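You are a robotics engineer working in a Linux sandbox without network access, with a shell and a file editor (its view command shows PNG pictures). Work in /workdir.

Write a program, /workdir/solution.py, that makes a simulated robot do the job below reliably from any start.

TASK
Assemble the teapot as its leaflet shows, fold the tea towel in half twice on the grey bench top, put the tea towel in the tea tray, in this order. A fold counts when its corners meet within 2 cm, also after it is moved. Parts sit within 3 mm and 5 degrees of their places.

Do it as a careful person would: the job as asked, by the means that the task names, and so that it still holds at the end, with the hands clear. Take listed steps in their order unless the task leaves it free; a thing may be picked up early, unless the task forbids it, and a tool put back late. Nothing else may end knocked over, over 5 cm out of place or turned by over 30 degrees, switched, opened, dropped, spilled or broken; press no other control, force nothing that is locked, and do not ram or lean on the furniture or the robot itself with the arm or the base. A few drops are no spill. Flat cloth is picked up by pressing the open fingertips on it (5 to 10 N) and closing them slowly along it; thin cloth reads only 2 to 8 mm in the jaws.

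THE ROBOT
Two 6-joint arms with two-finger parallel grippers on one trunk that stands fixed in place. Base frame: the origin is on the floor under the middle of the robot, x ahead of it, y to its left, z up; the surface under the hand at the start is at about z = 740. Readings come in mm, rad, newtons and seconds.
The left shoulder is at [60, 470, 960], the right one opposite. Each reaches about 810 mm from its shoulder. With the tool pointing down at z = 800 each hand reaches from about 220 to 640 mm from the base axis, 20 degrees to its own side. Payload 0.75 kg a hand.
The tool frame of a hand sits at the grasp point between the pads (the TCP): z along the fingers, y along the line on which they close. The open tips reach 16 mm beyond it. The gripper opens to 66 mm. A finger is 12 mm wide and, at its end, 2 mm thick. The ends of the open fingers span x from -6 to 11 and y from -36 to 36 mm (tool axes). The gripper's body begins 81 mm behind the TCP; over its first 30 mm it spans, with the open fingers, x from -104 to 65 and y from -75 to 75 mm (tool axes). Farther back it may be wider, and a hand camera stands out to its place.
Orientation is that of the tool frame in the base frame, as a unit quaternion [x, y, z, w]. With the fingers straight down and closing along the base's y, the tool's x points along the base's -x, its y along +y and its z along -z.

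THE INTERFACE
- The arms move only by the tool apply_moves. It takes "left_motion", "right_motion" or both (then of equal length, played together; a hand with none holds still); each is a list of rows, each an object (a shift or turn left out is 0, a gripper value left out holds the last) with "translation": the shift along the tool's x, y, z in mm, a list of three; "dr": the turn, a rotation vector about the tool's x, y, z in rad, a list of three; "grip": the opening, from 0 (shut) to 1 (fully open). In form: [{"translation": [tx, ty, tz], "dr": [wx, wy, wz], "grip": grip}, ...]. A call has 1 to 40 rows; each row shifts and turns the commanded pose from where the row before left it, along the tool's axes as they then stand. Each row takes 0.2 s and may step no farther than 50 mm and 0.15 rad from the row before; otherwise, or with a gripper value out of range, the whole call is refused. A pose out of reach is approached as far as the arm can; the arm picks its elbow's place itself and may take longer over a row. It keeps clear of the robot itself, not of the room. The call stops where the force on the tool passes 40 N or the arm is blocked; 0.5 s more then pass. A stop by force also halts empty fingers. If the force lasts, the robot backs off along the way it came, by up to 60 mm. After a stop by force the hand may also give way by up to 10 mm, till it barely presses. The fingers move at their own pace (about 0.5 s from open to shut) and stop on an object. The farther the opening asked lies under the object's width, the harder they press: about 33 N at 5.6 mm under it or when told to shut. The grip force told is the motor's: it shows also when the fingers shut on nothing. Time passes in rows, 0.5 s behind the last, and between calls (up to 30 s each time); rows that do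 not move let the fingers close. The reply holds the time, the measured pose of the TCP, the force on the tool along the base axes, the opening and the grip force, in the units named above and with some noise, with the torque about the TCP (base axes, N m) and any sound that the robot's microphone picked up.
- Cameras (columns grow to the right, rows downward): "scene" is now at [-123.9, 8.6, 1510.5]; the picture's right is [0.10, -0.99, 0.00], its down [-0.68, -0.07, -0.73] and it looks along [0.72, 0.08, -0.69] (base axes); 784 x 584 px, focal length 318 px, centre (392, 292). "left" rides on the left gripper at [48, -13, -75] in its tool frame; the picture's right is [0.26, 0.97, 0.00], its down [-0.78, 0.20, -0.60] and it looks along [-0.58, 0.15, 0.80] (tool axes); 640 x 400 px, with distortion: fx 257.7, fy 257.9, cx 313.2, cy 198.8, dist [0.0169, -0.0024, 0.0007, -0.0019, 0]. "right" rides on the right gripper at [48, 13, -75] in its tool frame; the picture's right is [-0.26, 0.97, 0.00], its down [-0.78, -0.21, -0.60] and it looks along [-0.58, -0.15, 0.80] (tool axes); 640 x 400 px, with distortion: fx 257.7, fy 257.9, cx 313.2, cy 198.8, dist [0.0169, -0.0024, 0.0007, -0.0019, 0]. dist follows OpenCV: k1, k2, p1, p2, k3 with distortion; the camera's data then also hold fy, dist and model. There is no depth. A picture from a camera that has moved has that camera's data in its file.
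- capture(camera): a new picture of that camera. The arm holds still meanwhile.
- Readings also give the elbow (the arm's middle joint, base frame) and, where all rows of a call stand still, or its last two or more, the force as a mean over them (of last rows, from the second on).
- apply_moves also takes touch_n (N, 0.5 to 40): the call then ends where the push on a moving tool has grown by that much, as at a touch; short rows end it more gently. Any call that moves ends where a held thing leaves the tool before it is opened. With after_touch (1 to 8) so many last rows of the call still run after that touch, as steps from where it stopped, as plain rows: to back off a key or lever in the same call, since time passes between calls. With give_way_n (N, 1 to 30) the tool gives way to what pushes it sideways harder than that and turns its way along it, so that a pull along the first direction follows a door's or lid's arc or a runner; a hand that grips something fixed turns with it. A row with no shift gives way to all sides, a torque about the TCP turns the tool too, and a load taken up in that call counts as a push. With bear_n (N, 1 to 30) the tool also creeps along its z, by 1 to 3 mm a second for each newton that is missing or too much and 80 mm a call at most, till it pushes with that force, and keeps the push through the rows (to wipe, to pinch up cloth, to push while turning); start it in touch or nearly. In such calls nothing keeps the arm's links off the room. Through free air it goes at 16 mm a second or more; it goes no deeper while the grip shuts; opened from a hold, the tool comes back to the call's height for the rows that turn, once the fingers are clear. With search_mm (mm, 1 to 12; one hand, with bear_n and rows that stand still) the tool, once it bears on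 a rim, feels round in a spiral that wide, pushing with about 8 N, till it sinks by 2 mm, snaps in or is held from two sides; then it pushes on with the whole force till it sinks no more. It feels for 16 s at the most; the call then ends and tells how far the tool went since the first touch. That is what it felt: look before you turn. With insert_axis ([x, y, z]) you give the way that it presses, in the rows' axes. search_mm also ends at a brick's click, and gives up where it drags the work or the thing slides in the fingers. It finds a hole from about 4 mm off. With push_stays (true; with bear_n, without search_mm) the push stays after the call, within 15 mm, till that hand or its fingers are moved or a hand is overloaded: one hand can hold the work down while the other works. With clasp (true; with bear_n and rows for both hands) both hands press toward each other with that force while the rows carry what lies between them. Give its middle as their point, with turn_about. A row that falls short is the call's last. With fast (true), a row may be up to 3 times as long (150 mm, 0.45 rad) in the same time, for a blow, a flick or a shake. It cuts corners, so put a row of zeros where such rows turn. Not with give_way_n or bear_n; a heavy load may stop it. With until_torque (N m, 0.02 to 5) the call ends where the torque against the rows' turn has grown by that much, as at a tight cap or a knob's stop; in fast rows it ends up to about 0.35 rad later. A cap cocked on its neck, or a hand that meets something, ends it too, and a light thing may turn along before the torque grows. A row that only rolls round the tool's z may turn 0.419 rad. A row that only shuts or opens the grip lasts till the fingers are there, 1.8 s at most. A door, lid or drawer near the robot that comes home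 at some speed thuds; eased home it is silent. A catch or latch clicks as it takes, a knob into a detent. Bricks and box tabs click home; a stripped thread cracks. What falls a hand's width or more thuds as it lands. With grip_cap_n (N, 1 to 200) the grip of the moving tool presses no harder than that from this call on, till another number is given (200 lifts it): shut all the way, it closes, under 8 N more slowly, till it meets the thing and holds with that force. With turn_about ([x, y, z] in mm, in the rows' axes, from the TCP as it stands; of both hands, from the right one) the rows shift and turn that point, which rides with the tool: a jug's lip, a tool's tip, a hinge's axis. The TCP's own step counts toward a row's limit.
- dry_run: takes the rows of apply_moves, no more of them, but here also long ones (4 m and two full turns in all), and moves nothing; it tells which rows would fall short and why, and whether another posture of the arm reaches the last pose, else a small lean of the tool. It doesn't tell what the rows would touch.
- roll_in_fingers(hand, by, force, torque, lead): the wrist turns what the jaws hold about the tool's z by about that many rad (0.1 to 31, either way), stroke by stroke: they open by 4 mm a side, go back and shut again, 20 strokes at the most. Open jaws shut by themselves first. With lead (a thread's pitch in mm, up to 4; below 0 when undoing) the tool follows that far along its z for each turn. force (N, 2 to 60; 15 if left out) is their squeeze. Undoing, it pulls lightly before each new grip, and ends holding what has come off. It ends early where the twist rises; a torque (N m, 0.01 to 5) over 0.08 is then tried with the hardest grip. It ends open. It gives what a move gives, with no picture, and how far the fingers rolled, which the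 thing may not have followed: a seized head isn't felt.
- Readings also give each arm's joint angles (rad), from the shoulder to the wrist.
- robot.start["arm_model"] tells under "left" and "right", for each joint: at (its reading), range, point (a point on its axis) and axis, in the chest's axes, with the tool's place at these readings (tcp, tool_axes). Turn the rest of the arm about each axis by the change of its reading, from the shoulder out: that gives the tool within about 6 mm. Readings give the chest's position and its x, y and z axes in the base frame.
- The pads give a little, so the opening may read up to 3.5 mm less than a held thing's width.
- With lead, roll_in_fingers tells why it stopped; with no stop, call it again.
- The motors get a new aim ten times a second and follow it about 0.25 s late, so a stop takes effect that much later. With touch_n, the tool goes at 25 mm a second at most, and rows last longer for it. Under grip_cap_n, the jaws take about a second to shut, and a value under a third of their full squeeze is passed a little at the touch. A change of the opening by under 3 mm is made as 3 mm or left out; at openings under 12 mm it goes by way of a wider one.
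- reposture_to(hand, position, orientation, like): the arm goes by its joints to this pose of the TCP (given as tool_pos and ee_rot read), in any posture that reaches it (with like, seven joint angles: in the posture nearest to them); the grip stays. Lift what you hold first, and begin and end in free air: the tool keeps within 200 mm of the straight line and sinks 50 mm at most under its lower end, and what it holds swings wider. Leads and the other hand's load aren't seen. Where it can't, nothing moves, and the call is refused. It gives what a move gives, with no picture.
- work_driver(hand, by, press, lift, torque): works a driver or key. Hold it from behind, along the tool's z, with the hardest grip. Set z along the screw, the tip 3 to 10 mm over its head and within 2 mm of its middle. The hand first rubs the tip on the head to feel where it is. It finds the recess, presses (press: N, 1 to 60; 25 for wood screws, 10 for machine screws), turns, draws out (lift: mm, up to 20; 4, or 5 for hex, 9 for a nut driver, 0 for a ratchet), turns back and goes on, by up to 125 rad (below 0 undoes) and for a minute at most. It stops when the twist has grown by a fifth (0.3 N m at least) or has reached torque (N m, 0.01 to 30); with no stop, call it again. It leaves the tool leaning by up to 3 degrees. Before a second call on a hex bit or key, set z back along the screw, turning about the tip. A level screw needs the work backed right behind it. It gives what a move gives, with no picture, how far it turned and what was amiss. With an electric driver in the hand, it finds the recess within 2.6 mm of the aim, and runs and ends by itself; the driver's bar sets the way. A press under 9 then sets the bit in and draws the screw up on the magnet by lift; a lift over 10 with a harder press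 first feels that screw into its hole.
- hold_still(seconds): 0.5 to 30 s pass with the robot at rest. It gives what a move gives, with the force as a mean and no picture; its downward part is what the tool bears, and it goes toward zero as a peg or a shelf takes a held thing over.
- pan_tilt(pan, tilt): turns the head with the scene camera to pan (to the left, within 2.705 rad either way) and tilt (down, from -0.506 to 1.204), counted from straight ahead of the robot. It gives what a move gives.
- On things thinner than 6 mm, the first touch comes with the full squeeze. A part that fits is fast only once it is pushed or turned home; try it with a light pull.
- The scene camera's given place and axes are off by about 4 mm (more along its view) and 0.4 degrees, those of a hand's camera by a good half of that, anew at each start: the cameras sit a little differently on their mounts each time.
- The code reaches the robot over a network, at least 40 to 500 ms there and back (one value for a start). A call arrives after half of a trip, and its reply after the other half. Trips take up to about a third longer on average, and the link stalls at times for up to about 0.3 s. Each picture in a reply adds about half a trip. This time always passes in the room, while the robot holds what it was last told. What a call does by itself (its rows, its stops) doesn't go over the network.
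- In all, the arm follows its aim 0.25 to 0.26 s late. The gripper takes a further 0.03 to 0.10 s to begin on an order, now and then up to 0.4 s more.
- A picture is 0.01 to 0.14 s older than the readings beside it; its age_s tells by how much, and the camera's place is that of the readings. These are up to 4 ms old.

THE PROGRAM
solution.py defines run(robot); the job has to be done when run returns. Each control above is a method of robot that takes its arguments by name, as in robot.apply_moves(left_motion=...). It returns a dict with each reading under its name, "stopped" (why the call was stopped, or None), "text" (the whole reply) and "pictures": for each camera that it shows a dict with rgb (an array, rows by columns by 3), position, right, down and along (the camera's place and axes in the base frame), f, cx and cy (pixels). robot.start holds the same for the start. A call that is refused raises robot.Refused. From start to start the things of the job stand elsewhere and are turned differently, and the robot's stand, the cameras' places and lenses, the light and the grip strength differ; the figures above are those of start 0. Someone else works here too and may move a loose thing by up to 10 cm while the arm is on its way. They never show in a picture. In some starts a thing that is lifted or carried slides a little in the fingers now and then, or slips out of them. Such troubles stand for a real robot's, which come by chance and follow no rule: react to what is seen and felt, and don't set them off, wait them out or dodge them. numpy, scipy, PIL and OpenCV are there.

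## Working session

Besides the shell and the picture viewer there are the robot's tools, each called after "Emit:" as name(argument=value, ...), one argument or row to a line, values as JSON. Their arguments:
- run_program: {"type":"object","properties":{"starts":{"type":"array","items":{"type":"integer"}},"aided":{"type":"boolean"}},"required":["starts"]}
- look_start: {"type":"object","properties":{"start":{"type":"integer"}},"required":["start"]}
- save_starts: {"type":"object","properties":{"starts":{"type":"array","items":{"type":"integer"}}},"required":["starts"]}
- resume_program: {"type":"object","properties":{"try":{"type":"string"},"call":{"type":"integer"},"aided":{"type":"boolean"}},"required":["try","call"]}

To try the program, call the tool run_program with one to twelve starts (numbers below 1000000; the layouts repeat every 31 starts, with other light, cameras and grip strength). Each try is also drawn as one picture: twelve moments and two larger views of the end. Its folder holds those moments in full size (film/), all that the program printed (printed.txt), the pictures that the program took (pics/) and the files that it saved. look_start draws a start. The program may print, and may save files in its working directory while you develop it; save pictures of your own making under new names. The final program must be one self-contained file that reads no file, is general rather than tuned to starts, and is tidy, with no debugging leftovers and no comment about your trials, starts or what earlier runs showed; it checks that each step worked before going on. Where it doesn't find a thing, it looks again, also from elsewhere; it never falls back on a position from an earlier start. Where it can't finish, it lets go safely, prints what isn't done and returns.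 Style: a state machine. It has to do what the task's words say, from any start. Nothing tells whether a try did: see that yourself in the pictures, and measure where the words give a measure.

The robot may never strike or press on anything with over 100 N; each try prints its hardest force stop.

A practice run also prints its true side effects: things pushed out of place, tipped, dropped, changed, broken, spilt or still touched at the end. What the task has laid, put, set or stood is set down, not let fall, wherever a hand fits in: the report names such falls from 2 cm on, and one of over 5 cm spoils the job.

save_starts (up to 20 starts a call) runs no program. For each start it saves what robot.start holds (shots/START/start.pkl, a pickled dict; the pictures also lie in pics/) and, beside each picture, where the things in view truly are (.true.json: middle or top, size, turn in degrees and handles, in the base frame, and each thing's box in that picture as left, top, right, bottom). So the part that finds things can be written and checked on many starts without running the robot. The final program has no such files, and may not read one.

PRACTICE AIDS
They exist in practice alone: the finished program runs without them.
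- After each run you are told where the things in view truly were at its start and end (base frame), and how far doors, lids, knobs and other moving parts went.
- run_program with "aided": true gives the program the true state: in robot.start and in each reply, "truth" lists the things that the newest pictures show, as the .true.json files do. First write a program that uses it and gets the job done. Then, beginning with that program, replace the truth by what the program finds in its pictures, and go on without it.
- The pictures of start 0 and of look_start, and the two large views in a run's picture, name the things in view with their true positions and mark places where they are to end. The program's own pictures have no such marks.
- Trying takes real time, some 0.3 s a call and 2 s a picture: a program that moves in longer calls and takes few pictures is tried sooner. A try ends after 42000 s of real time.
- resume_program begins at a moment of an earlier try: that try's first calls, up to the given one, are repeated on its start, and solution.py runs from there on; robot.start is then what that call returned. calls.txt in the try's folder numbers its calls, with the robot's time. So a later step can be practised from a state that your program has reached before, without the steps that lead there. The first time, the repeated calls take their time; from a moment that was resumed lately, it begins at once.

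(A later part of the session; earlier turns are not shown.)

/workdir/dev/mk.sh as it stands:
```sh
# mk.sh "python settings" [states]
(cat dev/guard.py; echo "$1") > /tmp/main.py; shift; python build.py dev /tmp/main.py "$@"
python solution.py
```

```bash
cd /workdir && cat src/85_folding.py
```

```text
# ---------------------------------------------------------------- folding the towel

class FirstFold(Handwork):
    """Both hands pinch the middles of the short edges, lift the towel so that it hangs doubled, and lay it down."""

    LIFT = 168

    def free_place(self, cloth):
        """Where the open towel should lie: where it is, unless it touches the tray or the teapot."""
        footprints = self.bench.footprints()[len(SIGHT_LINE):]
        if cloth.clearance(footprints) > 3:
            return cloth
        return max((cloth.shifted(by) for by in product(range(-20, 41, 10), range(-50, 51, 5))),
                   key=lambda place: min(place.clearance(footprints), 22) - length(place.middle - cloth.middle) / 10)

    def grasp(self, arm, cloth):
        """The hand's pose at its end of the towel, leaning or farther in where things stand close."""
        obstacles = self.bench.obstacles()
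        leans = (-15, -25, -5, 5, 15) if arm is self.worker.left else (0, -10, 10, -20, 20)
        poses = (pressing(cloth.point(-arm.sign * (FLAT[0] / 2 - inside), 0),
                          tool_axes(cloth.angle + np.pi * (arm.sign < 0), lean * DEG))
                 for inside in (15, 22, 30) for lean in leans)
        gap, pose = first_ample(poses, lambda pose: leeway(arm, [pose, raised(pose, 70), raised(pose, self.LIFT)],
                                                           self.GAP, obstacles), 14)
        if gap < 4:
            raise StepFailed(f"the {arm.side} hand has no room at the tea towel's edge")
        return pose

    def laying(self, cloth, grasps, strip):
        """Each hand's poses for laying down the strip: in the air, trailing its edges, at the crease and beyond it."""
        turn, back = rot_z(strip.angle - cloth.angle), np.clip(strip.middle[0] - 250, 100, 130)
        way = (-back, self.LIFT), (-back, 138), (-35, 110), (54, 8), (108, 6), (108, 56)
        return {arm: [(strip.point(0, ahead, height) + turn @ (point - cloth.middle), turn @ axes)
                      for ahead, height in way]
                for arm, (point, axes) in grasps.items()}

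    def place(self, cloth, grasps):
        obstacles, footprints = self.bench.obstacles(), self.bench.footprints()
        strips = [Cloth(at_height((x, cloth.middle[1] + y), BENCH + CLOTH), angle * DEG, STRIP)
                  for x in range(330, 431, 20) for y in range(-120, 121, 10) for angle in range(-90, -54, 7)]
        strips.sort(key=lambda strip: abs(strip.middle[1]) / 50 + abs(strip.middle[0] - 390) / 20 - strip.angle * 20
                    - min(strip.clearance(footprints), 35))

        def measure(strip):
            return min(strip.clearance(footprints) + 4, *(leeway(arm, poses, 26, obstacles)
                                                          for arm, poses in self.laying(cloth, grasps, strip).items()))

        gap, strip = first_ample(strips, measure, 16)
        dbg("strip place", gap, strip.middle, strip.angle / DEG, strip.clearance(footprints))  #DBG
        if gap < 4:
            raise StepFailed("there is no room to lay down the tea towel")
        return strip

    def middle_of_end(self, arm, cloth):
        """Halfway between the two corners at this hand's end, as its camera sees them."""
        corners = [(-arm.sign, side) for side in (1, -1)]
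        view = self.look_at(arm, raised(self.grasp(arm, cloth), 120), [cloth.corner(*corner) for corner in corners])
        return np.mean([find_corner(view, cloth, *corner).corner(*corner) for corner in corners], axis=0)

    def check_even(self, cloth):
        """See that the jaws have gathered as much of the one half as of the other."""
        gathered = cloth._replace(size=(FLAT[0], FLAT[1] - self.GAP))
        for arm in self.worker.arms:
            view = self.worker.hand_view(arm)
            middle = np.mean([find_side(view, gathered, -arm.sign, side) for side in (1, -1)], axis=0)
            dbg("even", (middle - tips_of(arm.pose)) @ cloth.across)  #DBG
            if abs((middle - tips_of(arm.pose)) @ cloth.across) > 8:
                raise StepFailed(f"the {arm.side} hand has not pinched the tea towel at its middle")

    def take(self, cloth, grasps):
        """Pinch both ends. If that goes wrong, the fingers spread out again what they have gathered."""
        worker = self.worker
        worker.together({arm: raised(pose, 60) for arm, pose in grasps.items()}, step=20)
        try:
            self.pinch(grasps)
            worker.together({arm: raised(pose, 30) for arm, pose in grasps.items()}, step=10)
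            dbg_snap(worker, "left right", "pinched")  #DBG
            self.check_even(cloth)
        except StepFailed:
            if all(arm.opening < self.GAP / 2 for arm in grasps):
                self.press(grasps)
                worker.grip(worker.arms, *np.arange(6, self.GAP + 4, 3.2))
                dbg_snap(worker, "left right", "spread")  #DBG
            raise

    def run(self, cloth):
        worker, arms = self.worker, self.worker.arms
        worker.grip(arms, self.GAP, grip_cap_n=200)
        middles = [self.middle_of_end(arm, cloth) for arm in arms]
        cloth = Cloth(np.mean(middles, axis=0), bearing(middles[1] - middles[0]), FLAT)
        grasps = {arm: self.grasp(arm, cloth) for arm in arms}
        strip = self.place(cloth, grasps)
        above, *landing, beyond, clear = in_step(self.laying(cloth, grasps, strip))
        self.take(cloth, grasps)
        worker.together({arm: raised(grasps[arm], self.LIFT) for arm in arms}, step=12)
        dbg_snap(worker, "left right", "hanging")  #DBG
        self.check_hold(arms)
        worker.together(above, step=15)
        worker.together(*landing, step=12)
        dbg_snap(worker, "left right", "laid")  #DBG
        worker.stroke({arm: 10 * strip.across for arm in arms}, [10, 18, 26])
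        worker.together(beyond, clear, step=8)
        return strip


class SecondFold(Handwork):
    """The left hand lifts the near end of the crease, the right one takes both layers under it by their faces,
    and together they draw the strip closer and lay this end on the far one."""

    GAP = 44
    BITE = np.array([41, 39])   # how far in from the corners the right jaws should close, along and across the strip
    SPAN = 78                   # the distance between the hands
    # The hands' way over, as holding() takes it: they turn back, look at the far end, and come down on it.
    WAY = (224, 210, -15), (159, 172, -2), (110, 118, -5), (64, 80, -10), (27, 48, -22), (7, 30, -35)
    # The ways of the right fingertips for scooping() and smooth(): along, across and up from the corners.
    SCOOP = (-22, -8, 48), (-36, 40, 45), (-33, 40, 13), (-27, 40, 3.5), (-8, 45, 3), (3, 45, 3), (13, 37, 3)
    STROKE = (-45, 24, 50), (-45, 24, 12), (8, 4, 9), (8, 4, 50)

    def __init__(self, worker):
        super().__init__(worker)
        self.places = None      # where the strip should lie to be taken, and where the folded packet will lie
        self.bite = self.BITE   # as it was seen

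    def lifting(self, strip):
        """The left hand's poses: across the crease, with the end lifted like a tent, and let down again."""
        spot = strip.corner(-1, 1) + 17 * strip.along - 4 * strip.across + UP
        choices = ([pressing(spot, tool_axes(strip.angle, max(lean + 15, 10) * DEG)),
                    tips_at(spot - 38 * strip.across + 72 * UP, tool_axes(strip.angle, lean * DEG, slant * DEG)),
                    tips_at(spot - 10 * strip.across + 33 * UP, tool_axes(strip.angle, lean * DEG, (slant - 10) * DEG))]
                   for lean, slant in ((-15, 30), (-10, 31), (-5, 33), (0, 36), (5, 40)))
        return self.easiest(self.worker.left, choices)

    def scooping(self, strip):
        """The right hand's poses: over the corners, then with its lower finger sliding under the lifted end."""
        def poses(lean):
            axes = tool_axes(strip.angle + np.pi / 2, lean * DEG, 40 * DEG)
            spot = strip.corner(-1, -1) - self.GAP / 2 * axes[:, 1]
            return [tips_at(spot + rot_z(strip.angle) @ point, axes) for point in self.SCOOP]

        return self.easiest(self.worker.right, map(poses, (20, 25, 30)))

    def holding(self, packet, behind, height, slant):
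        """Both hands' poses with the held corners so far behind and above those that they are to meet."""
        left, right = self.worker.arms
        spot = packet.corner(1, -1) + rot_z(packet.angle) @ [17 - self.bite[0] - behind, self.bite[1] + 5, height]
        lefts = ([tips_at(spot + self.SPAN * packet.across + 8 * UP, tool_axes(packet.angle, lean * DEG, tilt * DEG))]
                 for tilt in (48, 41) for lean in range(-5, 31, 5))
        # The more the right hand leans, the lower the corners hang from it.
        rights = ([tips_at(spot + more / 2 * UP, tool_axes(packet.angle + np.pi / 2, (20 + more) * DEG, slant * DEG))]
                  for more in (0, 5, 10, 15))
        return {left: self.easiest(left, lefts)[0], right: self.easiest(right, rights)[0]}

    def room_at(self, places):
        """The least room that the cloth and the hands have while the fold is made there."""
        (left, right), (strip, packet) = self.worker.arms, places
        obstacles, footprints = self.bench.obstacles(), self.bench.footprints()
        way = [self.holding(packet, *point) for point in self.WAY]
        lefts = [*self.lifting(strip.shifted((0, -12))), *(poses[left] for poses in way), withdrawn(way[-1][left], 40)]
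        way.append(self.holding(packet, -35, 30, -35))
        rights = self.scooping(strip.shifted((0, 15))) + [poses[right] for poses in way]
        return min(leeway(left, lefts, self.GAP, obstacles) - 8, leeway(right, rights, self.GAP, obstacles),
                   *(cloth.clearance(footprints) + 8 for cloth in places))

    def possible_places(self):
        """Places for the strip and the packet that touch nothing, the handiest first."""
        footprints, pairs = self.bench.footprints(), []
        for angle, x, y, near in product(range(-55, 11, 5), (370, 390, 410), range(-100, 121, 10), (350, 330)):
            packet = Cloth(at_height((x, y), BENCH + CLOTH), angle * DEG, PACKET)
            strip = packet._replace(size=STRIP)
            strip = strip.shifted(strip.along * (near - strip.corner(-1, -1)[0]) / strip.along[0])
            free = min(strip.clearance(footprints), packet.clearance(footprints), 30)
            if free > 5:
                pairs.append((abs(angle + 33) / 5 + abs(y) / 20 + abs(x - 400) / 20 - near / 5 - free, strip, packet))
        return [pair[1:] for pair in sorted(pairs, key=lambda pair: pair[0])]

    def place(self):
        """Where the strip should lie. A place once chosen is kept for as long as it leaves room."""
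        if self.places is None or self.room_at(self.places) < 7:
            gap, self.places = first_ample(self.possible_places(), self.room_at, 13)
            strip, packet = self.places; footprints = self.bench.footprints(); dbg("fold place", gap, strip.middle, packet.middle, strip.angle / DEG, strip.clearance(footprints), packet.clearance(footprints))  #DBG
            if gap < 4:
                raise StepFailed("there is no room for the second fold")
        return self.places[0]

    def take(self, strip):
        worker, (left, right) = self.worker, self.worker.arms
        if min(arm.inverse(pose)[2] for arm, poses in ((left, self.lifting(strip)), (right, self.scooping(strip)))
               for pose in poses) < 20 * DEG:
            raise StepFailed("the end of the tea towel is out of reach")
        worker.grip(worker.arms, self.GAP, grip_cap_n=200)
        view = self.look_at(left, raised(self.lifting(strip)[0], 70), [strip.corner(-1, 1)])
        strip = find_corner(view, strip, -1, 1, height=7)
        grasp, tent, lowered = self.lifting(strip)
        worker.move(left, raised(grasp, 35), step=15)
        self.pinch({left: grasp})
        worker.move(left, raised(grasp, 8), tent, step=8)
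        for aside in (0, 4, 8):
            worker.settle(left, raised(tent, aside / 2), tolerance=3, step=8)
            self.check_hold([left])
            way = self.scooping(strip.shifted(aside * strip.across))
            worker.travel(right, way[0])
            dbg_snap(worker, "right", "tent")  #DBG
            view = worker.hand_view(right)
            worker.move(right, *way[1:], step=5)
            self.bite = self.BITE
            with suppress(StepFailed):
                corner = find_corner(view, strip, -1, -1, height=4, least=0.5).corner(-1, -1)
                seen = ((tips_of(right.pose) - corner) @ rot_z(strip.angle))[:2]
                self.bite = self.BITE + (seen - self.BITE) * (0.3, 0.6)     # A view at so flat an angle is uncertain.
                dbg("bite", seen)  #DBG
            dbg_snap(worker, "right", "under")  #DBG
            worker.move(left, lowered, step=8)
            self.shut([right], 8, drift=0.5)
            dbg_snap(worker, "left right", "scooped")  #DBG
            if right.opening > TWO_LAYERS:
                return
            worker.stroke({right: -self.GAP / 2 * right.pose[1][:, 1]}, [15, 30, self.GAP])
            worker.move(right, way[2], way[1], step=8)
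        raise StepFailed("the right hand does not get both layers")

    def aim_at_far_end(self, packet):
        """The packet in line with the far corner, as the right hand's camera shows it on the way over."""
        origin = packet.corner(1, -1) - 254 * packet.along
        for behind, height, aside in ((159, 172, 0), (125, 135, 15), (125, 135, 35)):
            guess = packet.shifted(-aside * packet.across)
            self.worker.together(self.holding(guess, behind, height, -2), step=10)
            dbg_snap(self.worker, "right", "near")  #DBG
            with suppress(StepFailed):
                view = self.worker.hand_view(self.worker.right)
                corner = find_corner(view, guess, 1, -1, 45, least=0.7).corner(1, -1)
                packet = packet._replace(angle=bearing(corner - origin))
                dbg("more", length(corner - origin) - 250)  #DBG
                return packet.shifted(corner - packet.corner(1, -1))
        return packet

    def lay(self):
        worker, (left, right), packet = self.worker, self.worker.arms, self.places[1]
        lifted = {arm: raised(arm.pose, 25) for arm in worker.arms}
        worker.together(lifted, self.holding(packet, *self.WAY[0]), step=13)
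        dbg_snap(worker, "scene left right", "top")  #DBG
        self.check_hold(worker.arms)
        packet = self.aim_at_far_end(packet)
        worker.together(*(self.holding(packet, *point) for point in self.WAY[2:]), step=9)
        dbg_snap(worker, "left right", "down")  #DBG
        worker.stroke({left: 10 * left.pose[1][:, 1] + 6 * UP}, [7, 13, 19, 25])
        worker.move(left, withdrawn(left.pose, 40), step=6)
        dbg_snap(worker, "left right", "low")  #DBG
        worker.grip([right], 8)
        worker.move(right, self.holding(packet, -8, 23, -35)[right], step=4, opening=25)
        dbg_snap(worker, "right", "open")  #DBG
        worker.move(right, self.holding(packet, -35, 23, -33)[right], step=6)
        dbg_snap(worker, "right", "free")  #DBG
        worker.together({left: raised(left.pose, 50), right: (right.pose[0] + [-25, -45, 40], right.pose[1])})
        self.smooth(packet)
        return packet

    def smooth(self, packet):
        """Pass the fingertips just over the corners, which lays down one that has stayed standing."""
        arm, axes = self.worker.right, tool_axes(packet.angle + np.pi / 2, 20 * DEG, -15 * DEG)
        poses = [pressing(packet.corner(1, -1) + rot_z(packet.angle) @ point, axes) for point in self.STROKE]
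        dbg("smooth", leeway(arm, poses, 0, self.bench.obstacles()))  #DBG
        if leeway(arm, poses, 0, self.bench.obstacles()) > 6:
            self.worker.grip([arm], 0)
            self.worker.move(arm, *poses, step=7)
            dbg_snap(self.worker, "right", "smoothed")  #DBG


class Tow(Handwork):
    """The right hand pinches the packet's closed corner, where all layers join, and draws it over the tray's rim."""

    GAP = 36    # Only the corner's tip is taken: a deeper bite would draw the top layer along.
    DIAGONAL = np.arctan2(PACKET[1], -PACKET[0])
    # The hand's way, which swings the trailing packet round: along and across the tray, height and heading.
    WAY = ((60, -30, 30, 85), (68, 90, 30, 92), (38, 120, 30, 105),
           (-15, 114, 28, 127), (-56, 88, 22, 144), (-83, 60, 8, 153))

    @property
    def berth(self):
        """The packet as it lies in the tray, with the closed corner at the far right."""
        tray = self.bench.tray
        return Cloth(at_height(tray.mean(0), TRAY_FLOOR + CLOTH), bearing(tray[0] - tray[1]), PACKET)

    def is_home(self, packet):
        dbg("home", [inset(self.bench.tray, packet.corner(*corner)) for corner in SQUARE[:, :2]])  #DBG
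        return min(inset(self.bench.tray, packet.corner(*corner)) for corner in SQUARE[:, :2]) > 10

    def holding(self, point, heading):
        """The hand's pose with its jaws at a point and closing along the heading."""
        arm, obstacles = self.worker.right, self.bench.obstacles()
        poses = (pressing(point, tool_axes(heading + np.pi / 2, lean * DEG, -5 * DEG)) for lean in (0, 10, -10, 20, 30))
        return first_ample(poses, lambda pose: leeway(arm, [raised(pose, 45)], self.GAP, obstacles), 20)

    def place(self):
        """Where the packet should lie beside the tray, with the closed corner pointing at it."""
        berth, footprints = self.berth, self.bench.footprints()
        packet = Cloth(at_height(berth.middle, BENCH + CLOTH), berth.angle + 80 * DEG - self.DIAGONAL, PACKET)
        places = (packet.shifted(berth.point(along, -aside) - packet.corner(-1, 1))
                  for aside in (140, 160, 190) for along in range(50, -80, -10))
        return first_ample(places, lambda place: place.clearance(footprints), 15)[1]

    def run(self, packet):
        worker, arm, berth = self.worker, self.worker.right, self.berth
        heading = packet.angle + self.DIAGONAL
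        worker.grip([arm], self.GAP, grip_cap_n=200)
        gap, above = self.holding(packet.corner(-1, 1) + 70 * UP, heading)
        if gap < 4:
            raise StepFailed("the right hand cannot take the folded tea towel")
        packet = find_corner(self.look_at(arm, above, [packet.corner(-1, 1)]), packet, -1, 1, height=8)
        spot = packet.corner(-1, 1) - (self.GAP / 2 - 5) * direction(heading) + UP
        grasp = self.holding(spot, heading)[1]
        worker.move(arm, raised(grasp, 40), step=15)
        self.pinch({arm: grasp}, drift=0.6)
        dbg_snap(worker, "right", "pinched")  #DBG
        worker.shift(arm, 34 * UP, step=10)
        dbg_snap(worker, "right", "lifted")  #DBG
        poses = [self.holding(berth.point(*point), berth.angle + turn * DEG)[1] for *point, turn in self.WAY]
        worker.move(arm, *poses[:2], step=10)
        dbg_snap(worker, "scene right", "towing")  #DBG
        self.check_hold([arm])
        worker.move(arm, *poses[2:], step=10)
        dbg_snap(worker, "right", "towed")  #DBG
        worker.stroke({arm: -10 * arm.pose[1][:, 1]}, arm.opening + np.array([7, 14, 21]))
        worker.shift(arm, 60 * UP, step=8)
        dbg_snap(worker, "right", "loose")  #DBG
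        return berth
```

```bash
cd /workdir && cat src/90_job.py; cat dev/guard.py dev/dbg.py
```

```text
# ---------------------------------------------------------------- the job

class Job:
    """The state machine. Each state does one step, checks it and returns the next state."""

    STEPS = "assemble the teapot", "fold the tea towel", "fold it again", "put it in the tea tray"
    TRIES = 8           # so many failures without progress end the job
    PATIENCE = 60       # and so do so many states

    def __init__(self, robot):
        self.worker = worker = Worker(robot)
        self.assembly = Assembly(worker)
        self.first_fold, self.second_fold, self.tow = FirstFold(worker), SecondFold(worker), Tow(worker)
        self.towel = self.goal = None
        self.to_do = list(self.STEPS)
        self.failures = self.slides = self.idle = 0
        self.on_failure = self.survey

    def run(self):
        state = self.survey
        while state:
            dbg("STATE", state.__name__); dbg_job(self, state)  #DBG
            self.idle += 1
            if self.idle > self.PATIENCE:
                state = self.give_up
            try:
                state = state()
            except Exception as failure:    # A refused call or a fit that breaks down is a failed step too.
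                print(f"{state.__name__}: {failure}")
                dbg("FAILED", failure, "" if isinstance(failure, StepFailed) else __import__("traceback").format_exc())  #DBG
                state = None if state == self.give_up else self.again(self.on_failure)
        print("Not done: " + "; ".join(self.to_do) if self.to_do else "All done.")

    def again(self, state):
        """The state for another try, as long as tries are left."""
        self.failures += 1
        return state if self.failures < self.TRIES else self.give_up

    def note_progress(self):
        self.failures = self.slides = self.idle = 0

    def reached(self, steps_left):
        """Note that the job has got this far."""
        if steps_left < len(self.to_do):
            del self.to_do[:len(self.to_do) - steps_left]
            self.note_progress()

    def overview(self):
        return self.worker.overview(max(self.failures - 1, 0))

    def survey(self):
        self.worker.survey(self.failures % 3)
        self.note_progress()
        self.on_failure = self.look_for_parts
        return self.go_to_part

    def look_for_parts(self):
        assembly = self.assembly
        if assembly.holding():
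            assembly.put_back()
        elif assembly.over_seat():
            assembly.release(assembly.seat)
            return self.check_part
        assembly.hold = None
        assembly.look_around(self.overview())
        return self.go_to_part

    def go_to_part(self):
        self.assembly.plan()
        if not self.assembly.approach():
            return self.again(self.go_to_part)
        return self.next_part if self.assembly.check_seat() else self.pick_part

    def pick_part(self):
        self.assembly.pick()
        return self.seat_part if self.assembly.goal is None else self.hand_over

    def hand_over(self):
        self.assembly.set_down()
        return self.go_to_part

    def seat_part(self):
        for radius in (1.5, 3.0):
            self.assembly.carry()
            if self.assembly.insert(radius):
                return self.check_part
        raise StepFailed(f"the {self.assembly.part.name} does not go into its seat")

    def check_part(self):
        self.assembly.find_part(14)
        return self.next_part if self.assembly.check_seat() else self.again(self.go_to_part)

    def next_part(self):
        self.note_progress()
        if len(self.assembly.built) < len(PARTS):
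            return self.go_to_part
        self.reached(3)
        self.on_failure = self.let_go_of_towel
        return self.look_at_towel

    def look_at_towel(self):
        """See what shape the towel is in and where it lies, and choose the step that follows from that."""
        scene = self.overview()
        dbg_snap(self.worker, "scene", "see")  #DBG
        with suppress(StepFailed):
            self.assembly.find_stack(scene)
        self.towel = towel = find_towel(scene, self.worker.bench, self.towel.angle if self.towel else -np.pi / 2)
        if towel.size == FLAT:
            self.goal, near, step = self.first_fold.free_place(towel), 8, self.fold_once
        elif towel.size == STRIP:
            self.reached(2)
            self.goal, near, step = self.second_fold.place(), 18, self.take_end
        elif towel.middle[2] < TRAY_FLOOR:
            self.reached(1)
            self.goal, near, step = self.tow.place(), 25, self.put_in_tray
        elif not self.tow.is_home(towel):
            self.goal, near, step = self.tow.berth, 0, self.give_up
        else:
            self.reached(0)
            return self.check_result
        return step if towel.is_near(self.goal, near, near / 2 * DEG) or self.slides >= 4 else self.slide_towel

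    def slide_towel(self):
        self.slides += 1
        self.towel = self.tow.slide(self.towel, self.goal)
        return self.look_at_towel

    def fold_once(self):
        self.towel = self.first_fold.run(self.towel)
        return self.look_at_towel

    def take_end(self):
        self.second_fold.take(self.towel)
        return self.fold_again

    def fold_again(self):
        self.towel = self.second_fold.lay()
        return self.look_at_towel

    def put_in_tray(self):
        self.towel = self.tow.run(self.towel)
        return self.look_at_towel

    def check_result(self):
        """See that the folds have come through the move, and that the teapot still stands complete."""
        flaws = ["fold the tea towel so that its corners meet"] if self.towel.splay > 20 else []
        self.to_do, self.on_failure = [self.STEPS[0], *flaws], self.check_result
        self.assembly.check_complete(self.overview())
        self.to_do = flaws

    def let_go_of_towel(self):
        self.slides = 0
        self.tow.let_go()
        return self.look_at_towel

    def give_up(self):
        if self.assembly.holding():
            self.assembly.put_back()
        if self.towel:
            self.tow.let_go()
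        self.worker.park(*self.worker.arms)


def run(robot):
    return dbg_run(robot)  #DBG
    Job(robot).run()
_follow=Rig.follow
def follow(self,paths,*a,**k):
    L,R=self.arms;n=len(next(iter(paths.values())));P={x:paths.get(x,[x.pose]*n) for x in self.arms}
    if len(self.bench.feet)==7 and self.bench.feet[LID][2]>800:
        g=[min(room(L,l,L.opening,hand_points(r,R.opening)),room(R,r,R.opening,hand_points(l,L.opening))) for l,r in zip(P[L],P[R]) if length(l[0]-r[0])<330]
        ob=self.bench.obstacles();o=min(room(x,p,x.opening,ob) for x in paths for p in paths[x])
        bad=[(x.side,i,x.inverse(p)/DEG) for x in paths for i,p in enumerate(paths[x]) if not x.reaches(p)]
        if g and min(g)<15 or o<10 or bad: dbg('   close',min(g+[99]),'obst',o,bad[-1:])
    r=_follow(self,paths,*a,**k)
    e={x.side:x.pose[0]-p[-1][0] for x,p in paths.items() if length(x.pose[0]-p[-1][0])>7 and p[-1][0][2]<1040}
    if e and not r: dbg('   off',e)
    return r
Rig.follow=follow
import pickle, time
np.set_printoptions(precision=1, suppress=True, linewidth=220)
_LOG = []
_ST = {"t": 0.0, "n": 0, "truth": {}, "dump": []}


def dbg(*a):
    line = f"[{_ST['n']} {_ST['t']:.0f}] " + " ".join(f"{x:.2f}" if isinstance(x, (float, np.floating)) else str(x) for x in a)
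    with open("log.txt", "a") as f:
        f.write(line + "\n")


def dbg_reply(r, rows, options):
    x = [l for l in r["text"].split("\n") if not l.startswith(("t:", "left_", "right_", "chest", "head")) and "joints allow" not in l and "as much as was asked" not in l]
    if x:
        dbg("TEXT", x)


def truth(name):
    return _ST["truth"].get(name)


def dbg_true(name):
    name = name if isinstance(name, str) else name.name.split()[-1]
    t = truth(name)
    if t is None:
        return ""
    if "own_corners" in t:
        c = np.array(t["own_corners"])
        d = lambda i, j: round(float(np.linalg.norm(c[i] - c[j])))
        return f"TRUE {c.astype(int).tolist()} top {t['top_z']} sides {length(np.array(t['corners']) - np.roll(t['corners'], 1, 0)).astype(int)} open {t['lies_open']} d01 {d(0,1)} d23 {d(2,3)} d03 {d(0,3)} d12 {d(1,2)} d02 {d(0,2)} d13 {d(1,3)} " + str({k: v for k, v in t.items() if k not in ('name', 'corners', 'own_corners', 'top_z', 'lies_open', 'centre')})
    return f"TRUE {t.get('centre', t.get('top'))} z {t.get('foot_top_z')} tilt {t.get('tilt')} yaw {t.get('yaw')}"


class Spy:
    def __init__(self, robot):
        self._r = robot
        self.start = robot.start
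        self.Refused = robot.Refused
        self._note(robot.start)

    def _note(self, r):
        if r.get("t") is not None:
            _ST["t"] = r["t"]
        for t in r.get("truth") or []:
            _ST["truth"][t["name"].split()[-1] if t["name"] != "tea tray" else "teatray"] = t

    def __getattr__(self, name):
        def call(**k):
            r = getattr(self._r, name)(**k)
            _ST["n"] += 1
            self._note(r)
            return r
        return call


def dbg_view(pic, arm):
    import sys
    with open("views.pkl", "ab") as f:
        pickle.dump(dict(n=_ST["n"], tag=sys._getframe(2).f_code.co_name, pic=pic, side=arm.side, q=arm.joints, w=arm.opening, offset=arm.offset, shoulder=arm.shoulder, stand=arm.stand, mount=arm.mount, truth=dict(_ST["truth"])), f)
    return View(pic, arm)


def dbg_state(w):
    b = w.bench
    s = dict(arms=[dict(vars(a)) for a in w.arms], scene=w.scene_error, feet={p.name: f for p, f in b.feet.items()}, rest={k: v for k, v in vars(b).items() if k not in ("feet", "fallen")})
    pickle.dump(s, open(f"state{_ST['n']}.pkl", "wb"))


def dbg_restore(w):
    import base64
    S = pickle.loads(base64.b64decode(STATES))
    s = min(S, key=lambda s: sum(length(a.joints - d["joints"]) for a, d in zip(w.arms, s["arms"])) + abs(s.get("t", _ST["t"]) - _ST["t"]) / 100)
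    for a, d in zip(w.arms, s["arms"]):
        vars(a).update({k: d[k] for k in ("offset", "shoulder", "stand", "mount", "slack") if k in d})
    if "scene" in s:
        w.scene_error = s["scene"]
        w.bench.feet = {p: s["feet"][p.name] for p in PARTS}
        vars(w.bench).update(s["rest"])
    return s


def dbg_job(j, state):
    w = j.worker; b = w.bench
    if state.__name__ in ("survey", "check_part", "hand_over", "seat_part", "pick_part", "next_part"): return
    s = dict(arms=[dict(vars(a)) for a in w.arms], scene=w.scene_error, feet={p.name: f for p, f in b.feet.items()}, rest={k: v for k, v in vars(b).items() if k not in ("feet", "fallen")},
             state=state.__name__, built=len(j.assembly.built), towel=j.towel and tuple(j.towel), goal=j.goal and tuple(j.goal), to_do=j.to_do, t=_ST["t"])
    pickle.dump(s, open(f"state{_ST['n']}.pkl", "wb"))


def dbg_run(robot):
    j = Job(Spy(robot))
    if robot.start["t"] > 5:
        s = dbg_restore(j.worker); j.assembly.built = PARTS[:s.get("built", 7)]; j.to_do = s.get("to_do", j.to_do[1:])
        j.towel, j.goal = [s.get(k) and Cloth(*s[k]) for k in ("towel", "goal")]
        j.on_failure = j.let_go_of_towel if len(j.assembly.built) == 7 else j.look_for_parts
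        j.survey = getattr(j, globals().get("BEGIN") or s.get("state", "look_at_towel"))
    if globals().get("END"):
        r = j.reached
        def reached(n):
            r(n)
            if n <= END: raise KeyboardInterrupt
        j.reached = reached
    try:
        j.run()
    except KeyboardInterrupt:
        pass


def dbg_corner(merit, best, cloth, along, across):
    t = truth("towel"); k = best.corner(along, across); near = ""
    if t:
        c = np.array(t["own_corners"]); near = ((c - k) @ rot_z(best.angle))[length(c - k) < 45].round(1).tolist()
    dbg("corner", along, across, merit, k, "moved", (k - cloth.corner(along, across))[:2], (best.angle - cloth.angle) / DEG, "true-seen", near)


def dbg_snap(w, cams, name):
    from PIL import Image
    for cam in cams.split():
        im = w.picture(cam)["rgb"]
        Image.fromarray(im if cam == "scene" else im[::-1, ::-1]).save(f"s{_ST['n']:03d}_{cam}_{name}.png")
    dbg(name, dbg_true("towel"), [(tips_of(a.pose), a.opening) for a in w.arms if a.pose[0][2] < 1020])


def dbg_variant(n):
    import os, re
    m = re.search(r"start(\d+)", os.getcwd())
    k = int(m[1]) if m else int.from_bytes(os.urandom(1))
    if m: dbg("VARIANT", k % n, os.getcwd())
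    return k % n
```

```bash
cd /workdir && sh dev/mk.sh "" && cat dev/hump.py dev/reg.py dev/crops.py && grep -c . solution.py && tail -20 solution.py
```

```text
import sys,re,numpy as np
R=[]
for d in sys.argv[1:]:
    S=[];more=ang=bite=None;st=''
    for l in open(d+'/log.txt'):
        m=re.search(r'STATE (\w+)',l)
        if m: st=m[1]
        m=re.search(r'\] more (\S+)',l)
        if m: more=float(m[1])
        m=re.search(r'\] bite \[(.*?)\]',l)
        if m: bite=np.array(m[1].split(),float)[:2].round()
        m=re.search(r'fold place \S+ \[.*?\] \[.*?\] (\S+)',l)
        if m: ang=float(m[1])
        m=re.match(r'\[(\d+) \d+\] (\w+) .*?TRUE (\[\[.*?\]\]) top (\S+) sides \[(.*?)\]',l)
        if m: S.append((st,m[2],np.array(eval(m[3]),float),float(m[4]),m[5].split()))
    g=lambda c:round(np.linalg.norm(c[:,None]-c,axis=2).max())
    f=[s for s in S if s[1]=='free'];lo=[s for s in S if s[1]=='low'];i=[k for k,s in enumerate(S) if s[0]=='put_in_tray']
    if not f: continue
    a=np.radians(ang or 0);Rm=np.array([[np.cos(a),-np.sin(a),0],[np.sin(a),np.cos(a),0],[0,0,1]])
    rel=lambda c,k:str(((c[k]-c[1])@Rm).round().astype(int).tolist()).replace(' ','')
    t=f' pre top {S[i[0]-1][3]:.0f} gap {g(S[i[0]-1][2])} end {g(S[-1][2])}' if i else ''
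    R.append((f[-1][3],f'{d[5:8]}_{d[14:]:4} ang {ang} more {more:.0f} bite {bite} low {rel(lo[-1][2],2)}{rel(lo[-1][2],3)} free {rel(f[-1][2],2)} top {f[-1][3]:.0f} gap {g(f[-1][2])}'+t))
for r in sorted(R): print(r[1])
import sys,re,numpy as np
np.set_printoptions(precision=2,suppress=True)
D=[]
for l in sys.stdin:
    m=re.match(r'(\d+)_(\d+) +ang (\S+) more (\S+) bite \[(.*?)\] low (\[.*?\])(\[.*?\]) free (\[.*?\]) top (\d+)',l)
    if m: D.append([int(m[1]),float(m[4]),*map(float,m[5].split()),*eval(m[6]),*eval(m[7]),*eval(m[8]),int(m[9])])
D=np.array(D);print(len(D))
X=np.c_[np.ones(len(D)),D[:,0]<78,D[:,1]-8,D[:,2]-41,D[:,3]-36]
for n,k in (('low al',4),('low ac',5),('low z',6),('low3 al',7),('low3 z',9),('free al',10),('free ac',11),('top',13)):
    for cols in ([0,1],[0,1,2],[0,1,3],[0,1,2,3,4]):
        b=np.linalg.lstsq(X[:,cols],D[:,k],rcond=None)[0];print(n,cols,b,(D[:,k]-X[:,cols]@b).std().round(2))
print(np.polyfit(D[:,2]-41,D[:,1],1),(D[:,1]-np.polyval(np.polyfit(D[:,2]-41,D[:,1],1),D[:,2]-41)).std())
import cv2,sys,numpy as np,os
T=[];n=int(sys.argv[1])
for f in sys.argv[2:]:
    im=cv2.imread(f)[80:380,170:450].copy()
    cv2.putText(im,f.split('/')[-2][-4:]+' '+f.rsplit('_',1)[1][:-4],(5,15),0,0.5,(0,255,255),1);T.append(im)
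while len(T)%n: T.append(T[0]*0)
cv2.imwrite('/workdir/dev/t1.png',np.vstack([np.hstack(T[i:i+n]) for i in range(0,len(T),n)]))
1998

def run(robot):
    return dbg_run(robot)  #DBG
    Job(robot).run()


_follow=Rig.follow
def follow(self,paths,*a,**k):
    L,R=self.arms;n=len(next(iter(paths.values())));P={x:paths.get(x,[x.pose]*n) for x in self.arms}
    if len(self.bench.feet)==7 and self.bench.feet[LID][2]>800:
        g=[min(room(L,l,L.opening,hand_points(r,R.opening)),room(R,r,R.opening,hand_points(l,L.opening))) for l,r in zip(P[L],P[R]) if length(l[0]-r[0])<330]
        ob=self.bench.obstacles();o=min(room(x,p,x.opening,ob) for x in paths for p in paths[x])
        bad=[(x.side,i,x.inverse(p)/DEG) for x in paths for i,p in enumerate(paths[x]) if not x.reaches(p)]
        if g and min(g)<15 or o<10 or bad: dbg('   close',min(g+[99]),'obst',o,bad[-1:])
    r=_follow(self,paths,*a,**k)
    e={x.side:x.pose[0]-p[-1][0] for x,p in paths.items() if length(x.pose[0]-p[-1][0])>7 and p[-1][0][2]<1040}
    if e and not r: dbg('   off',e)
    return r
Rig.follow=follow
```

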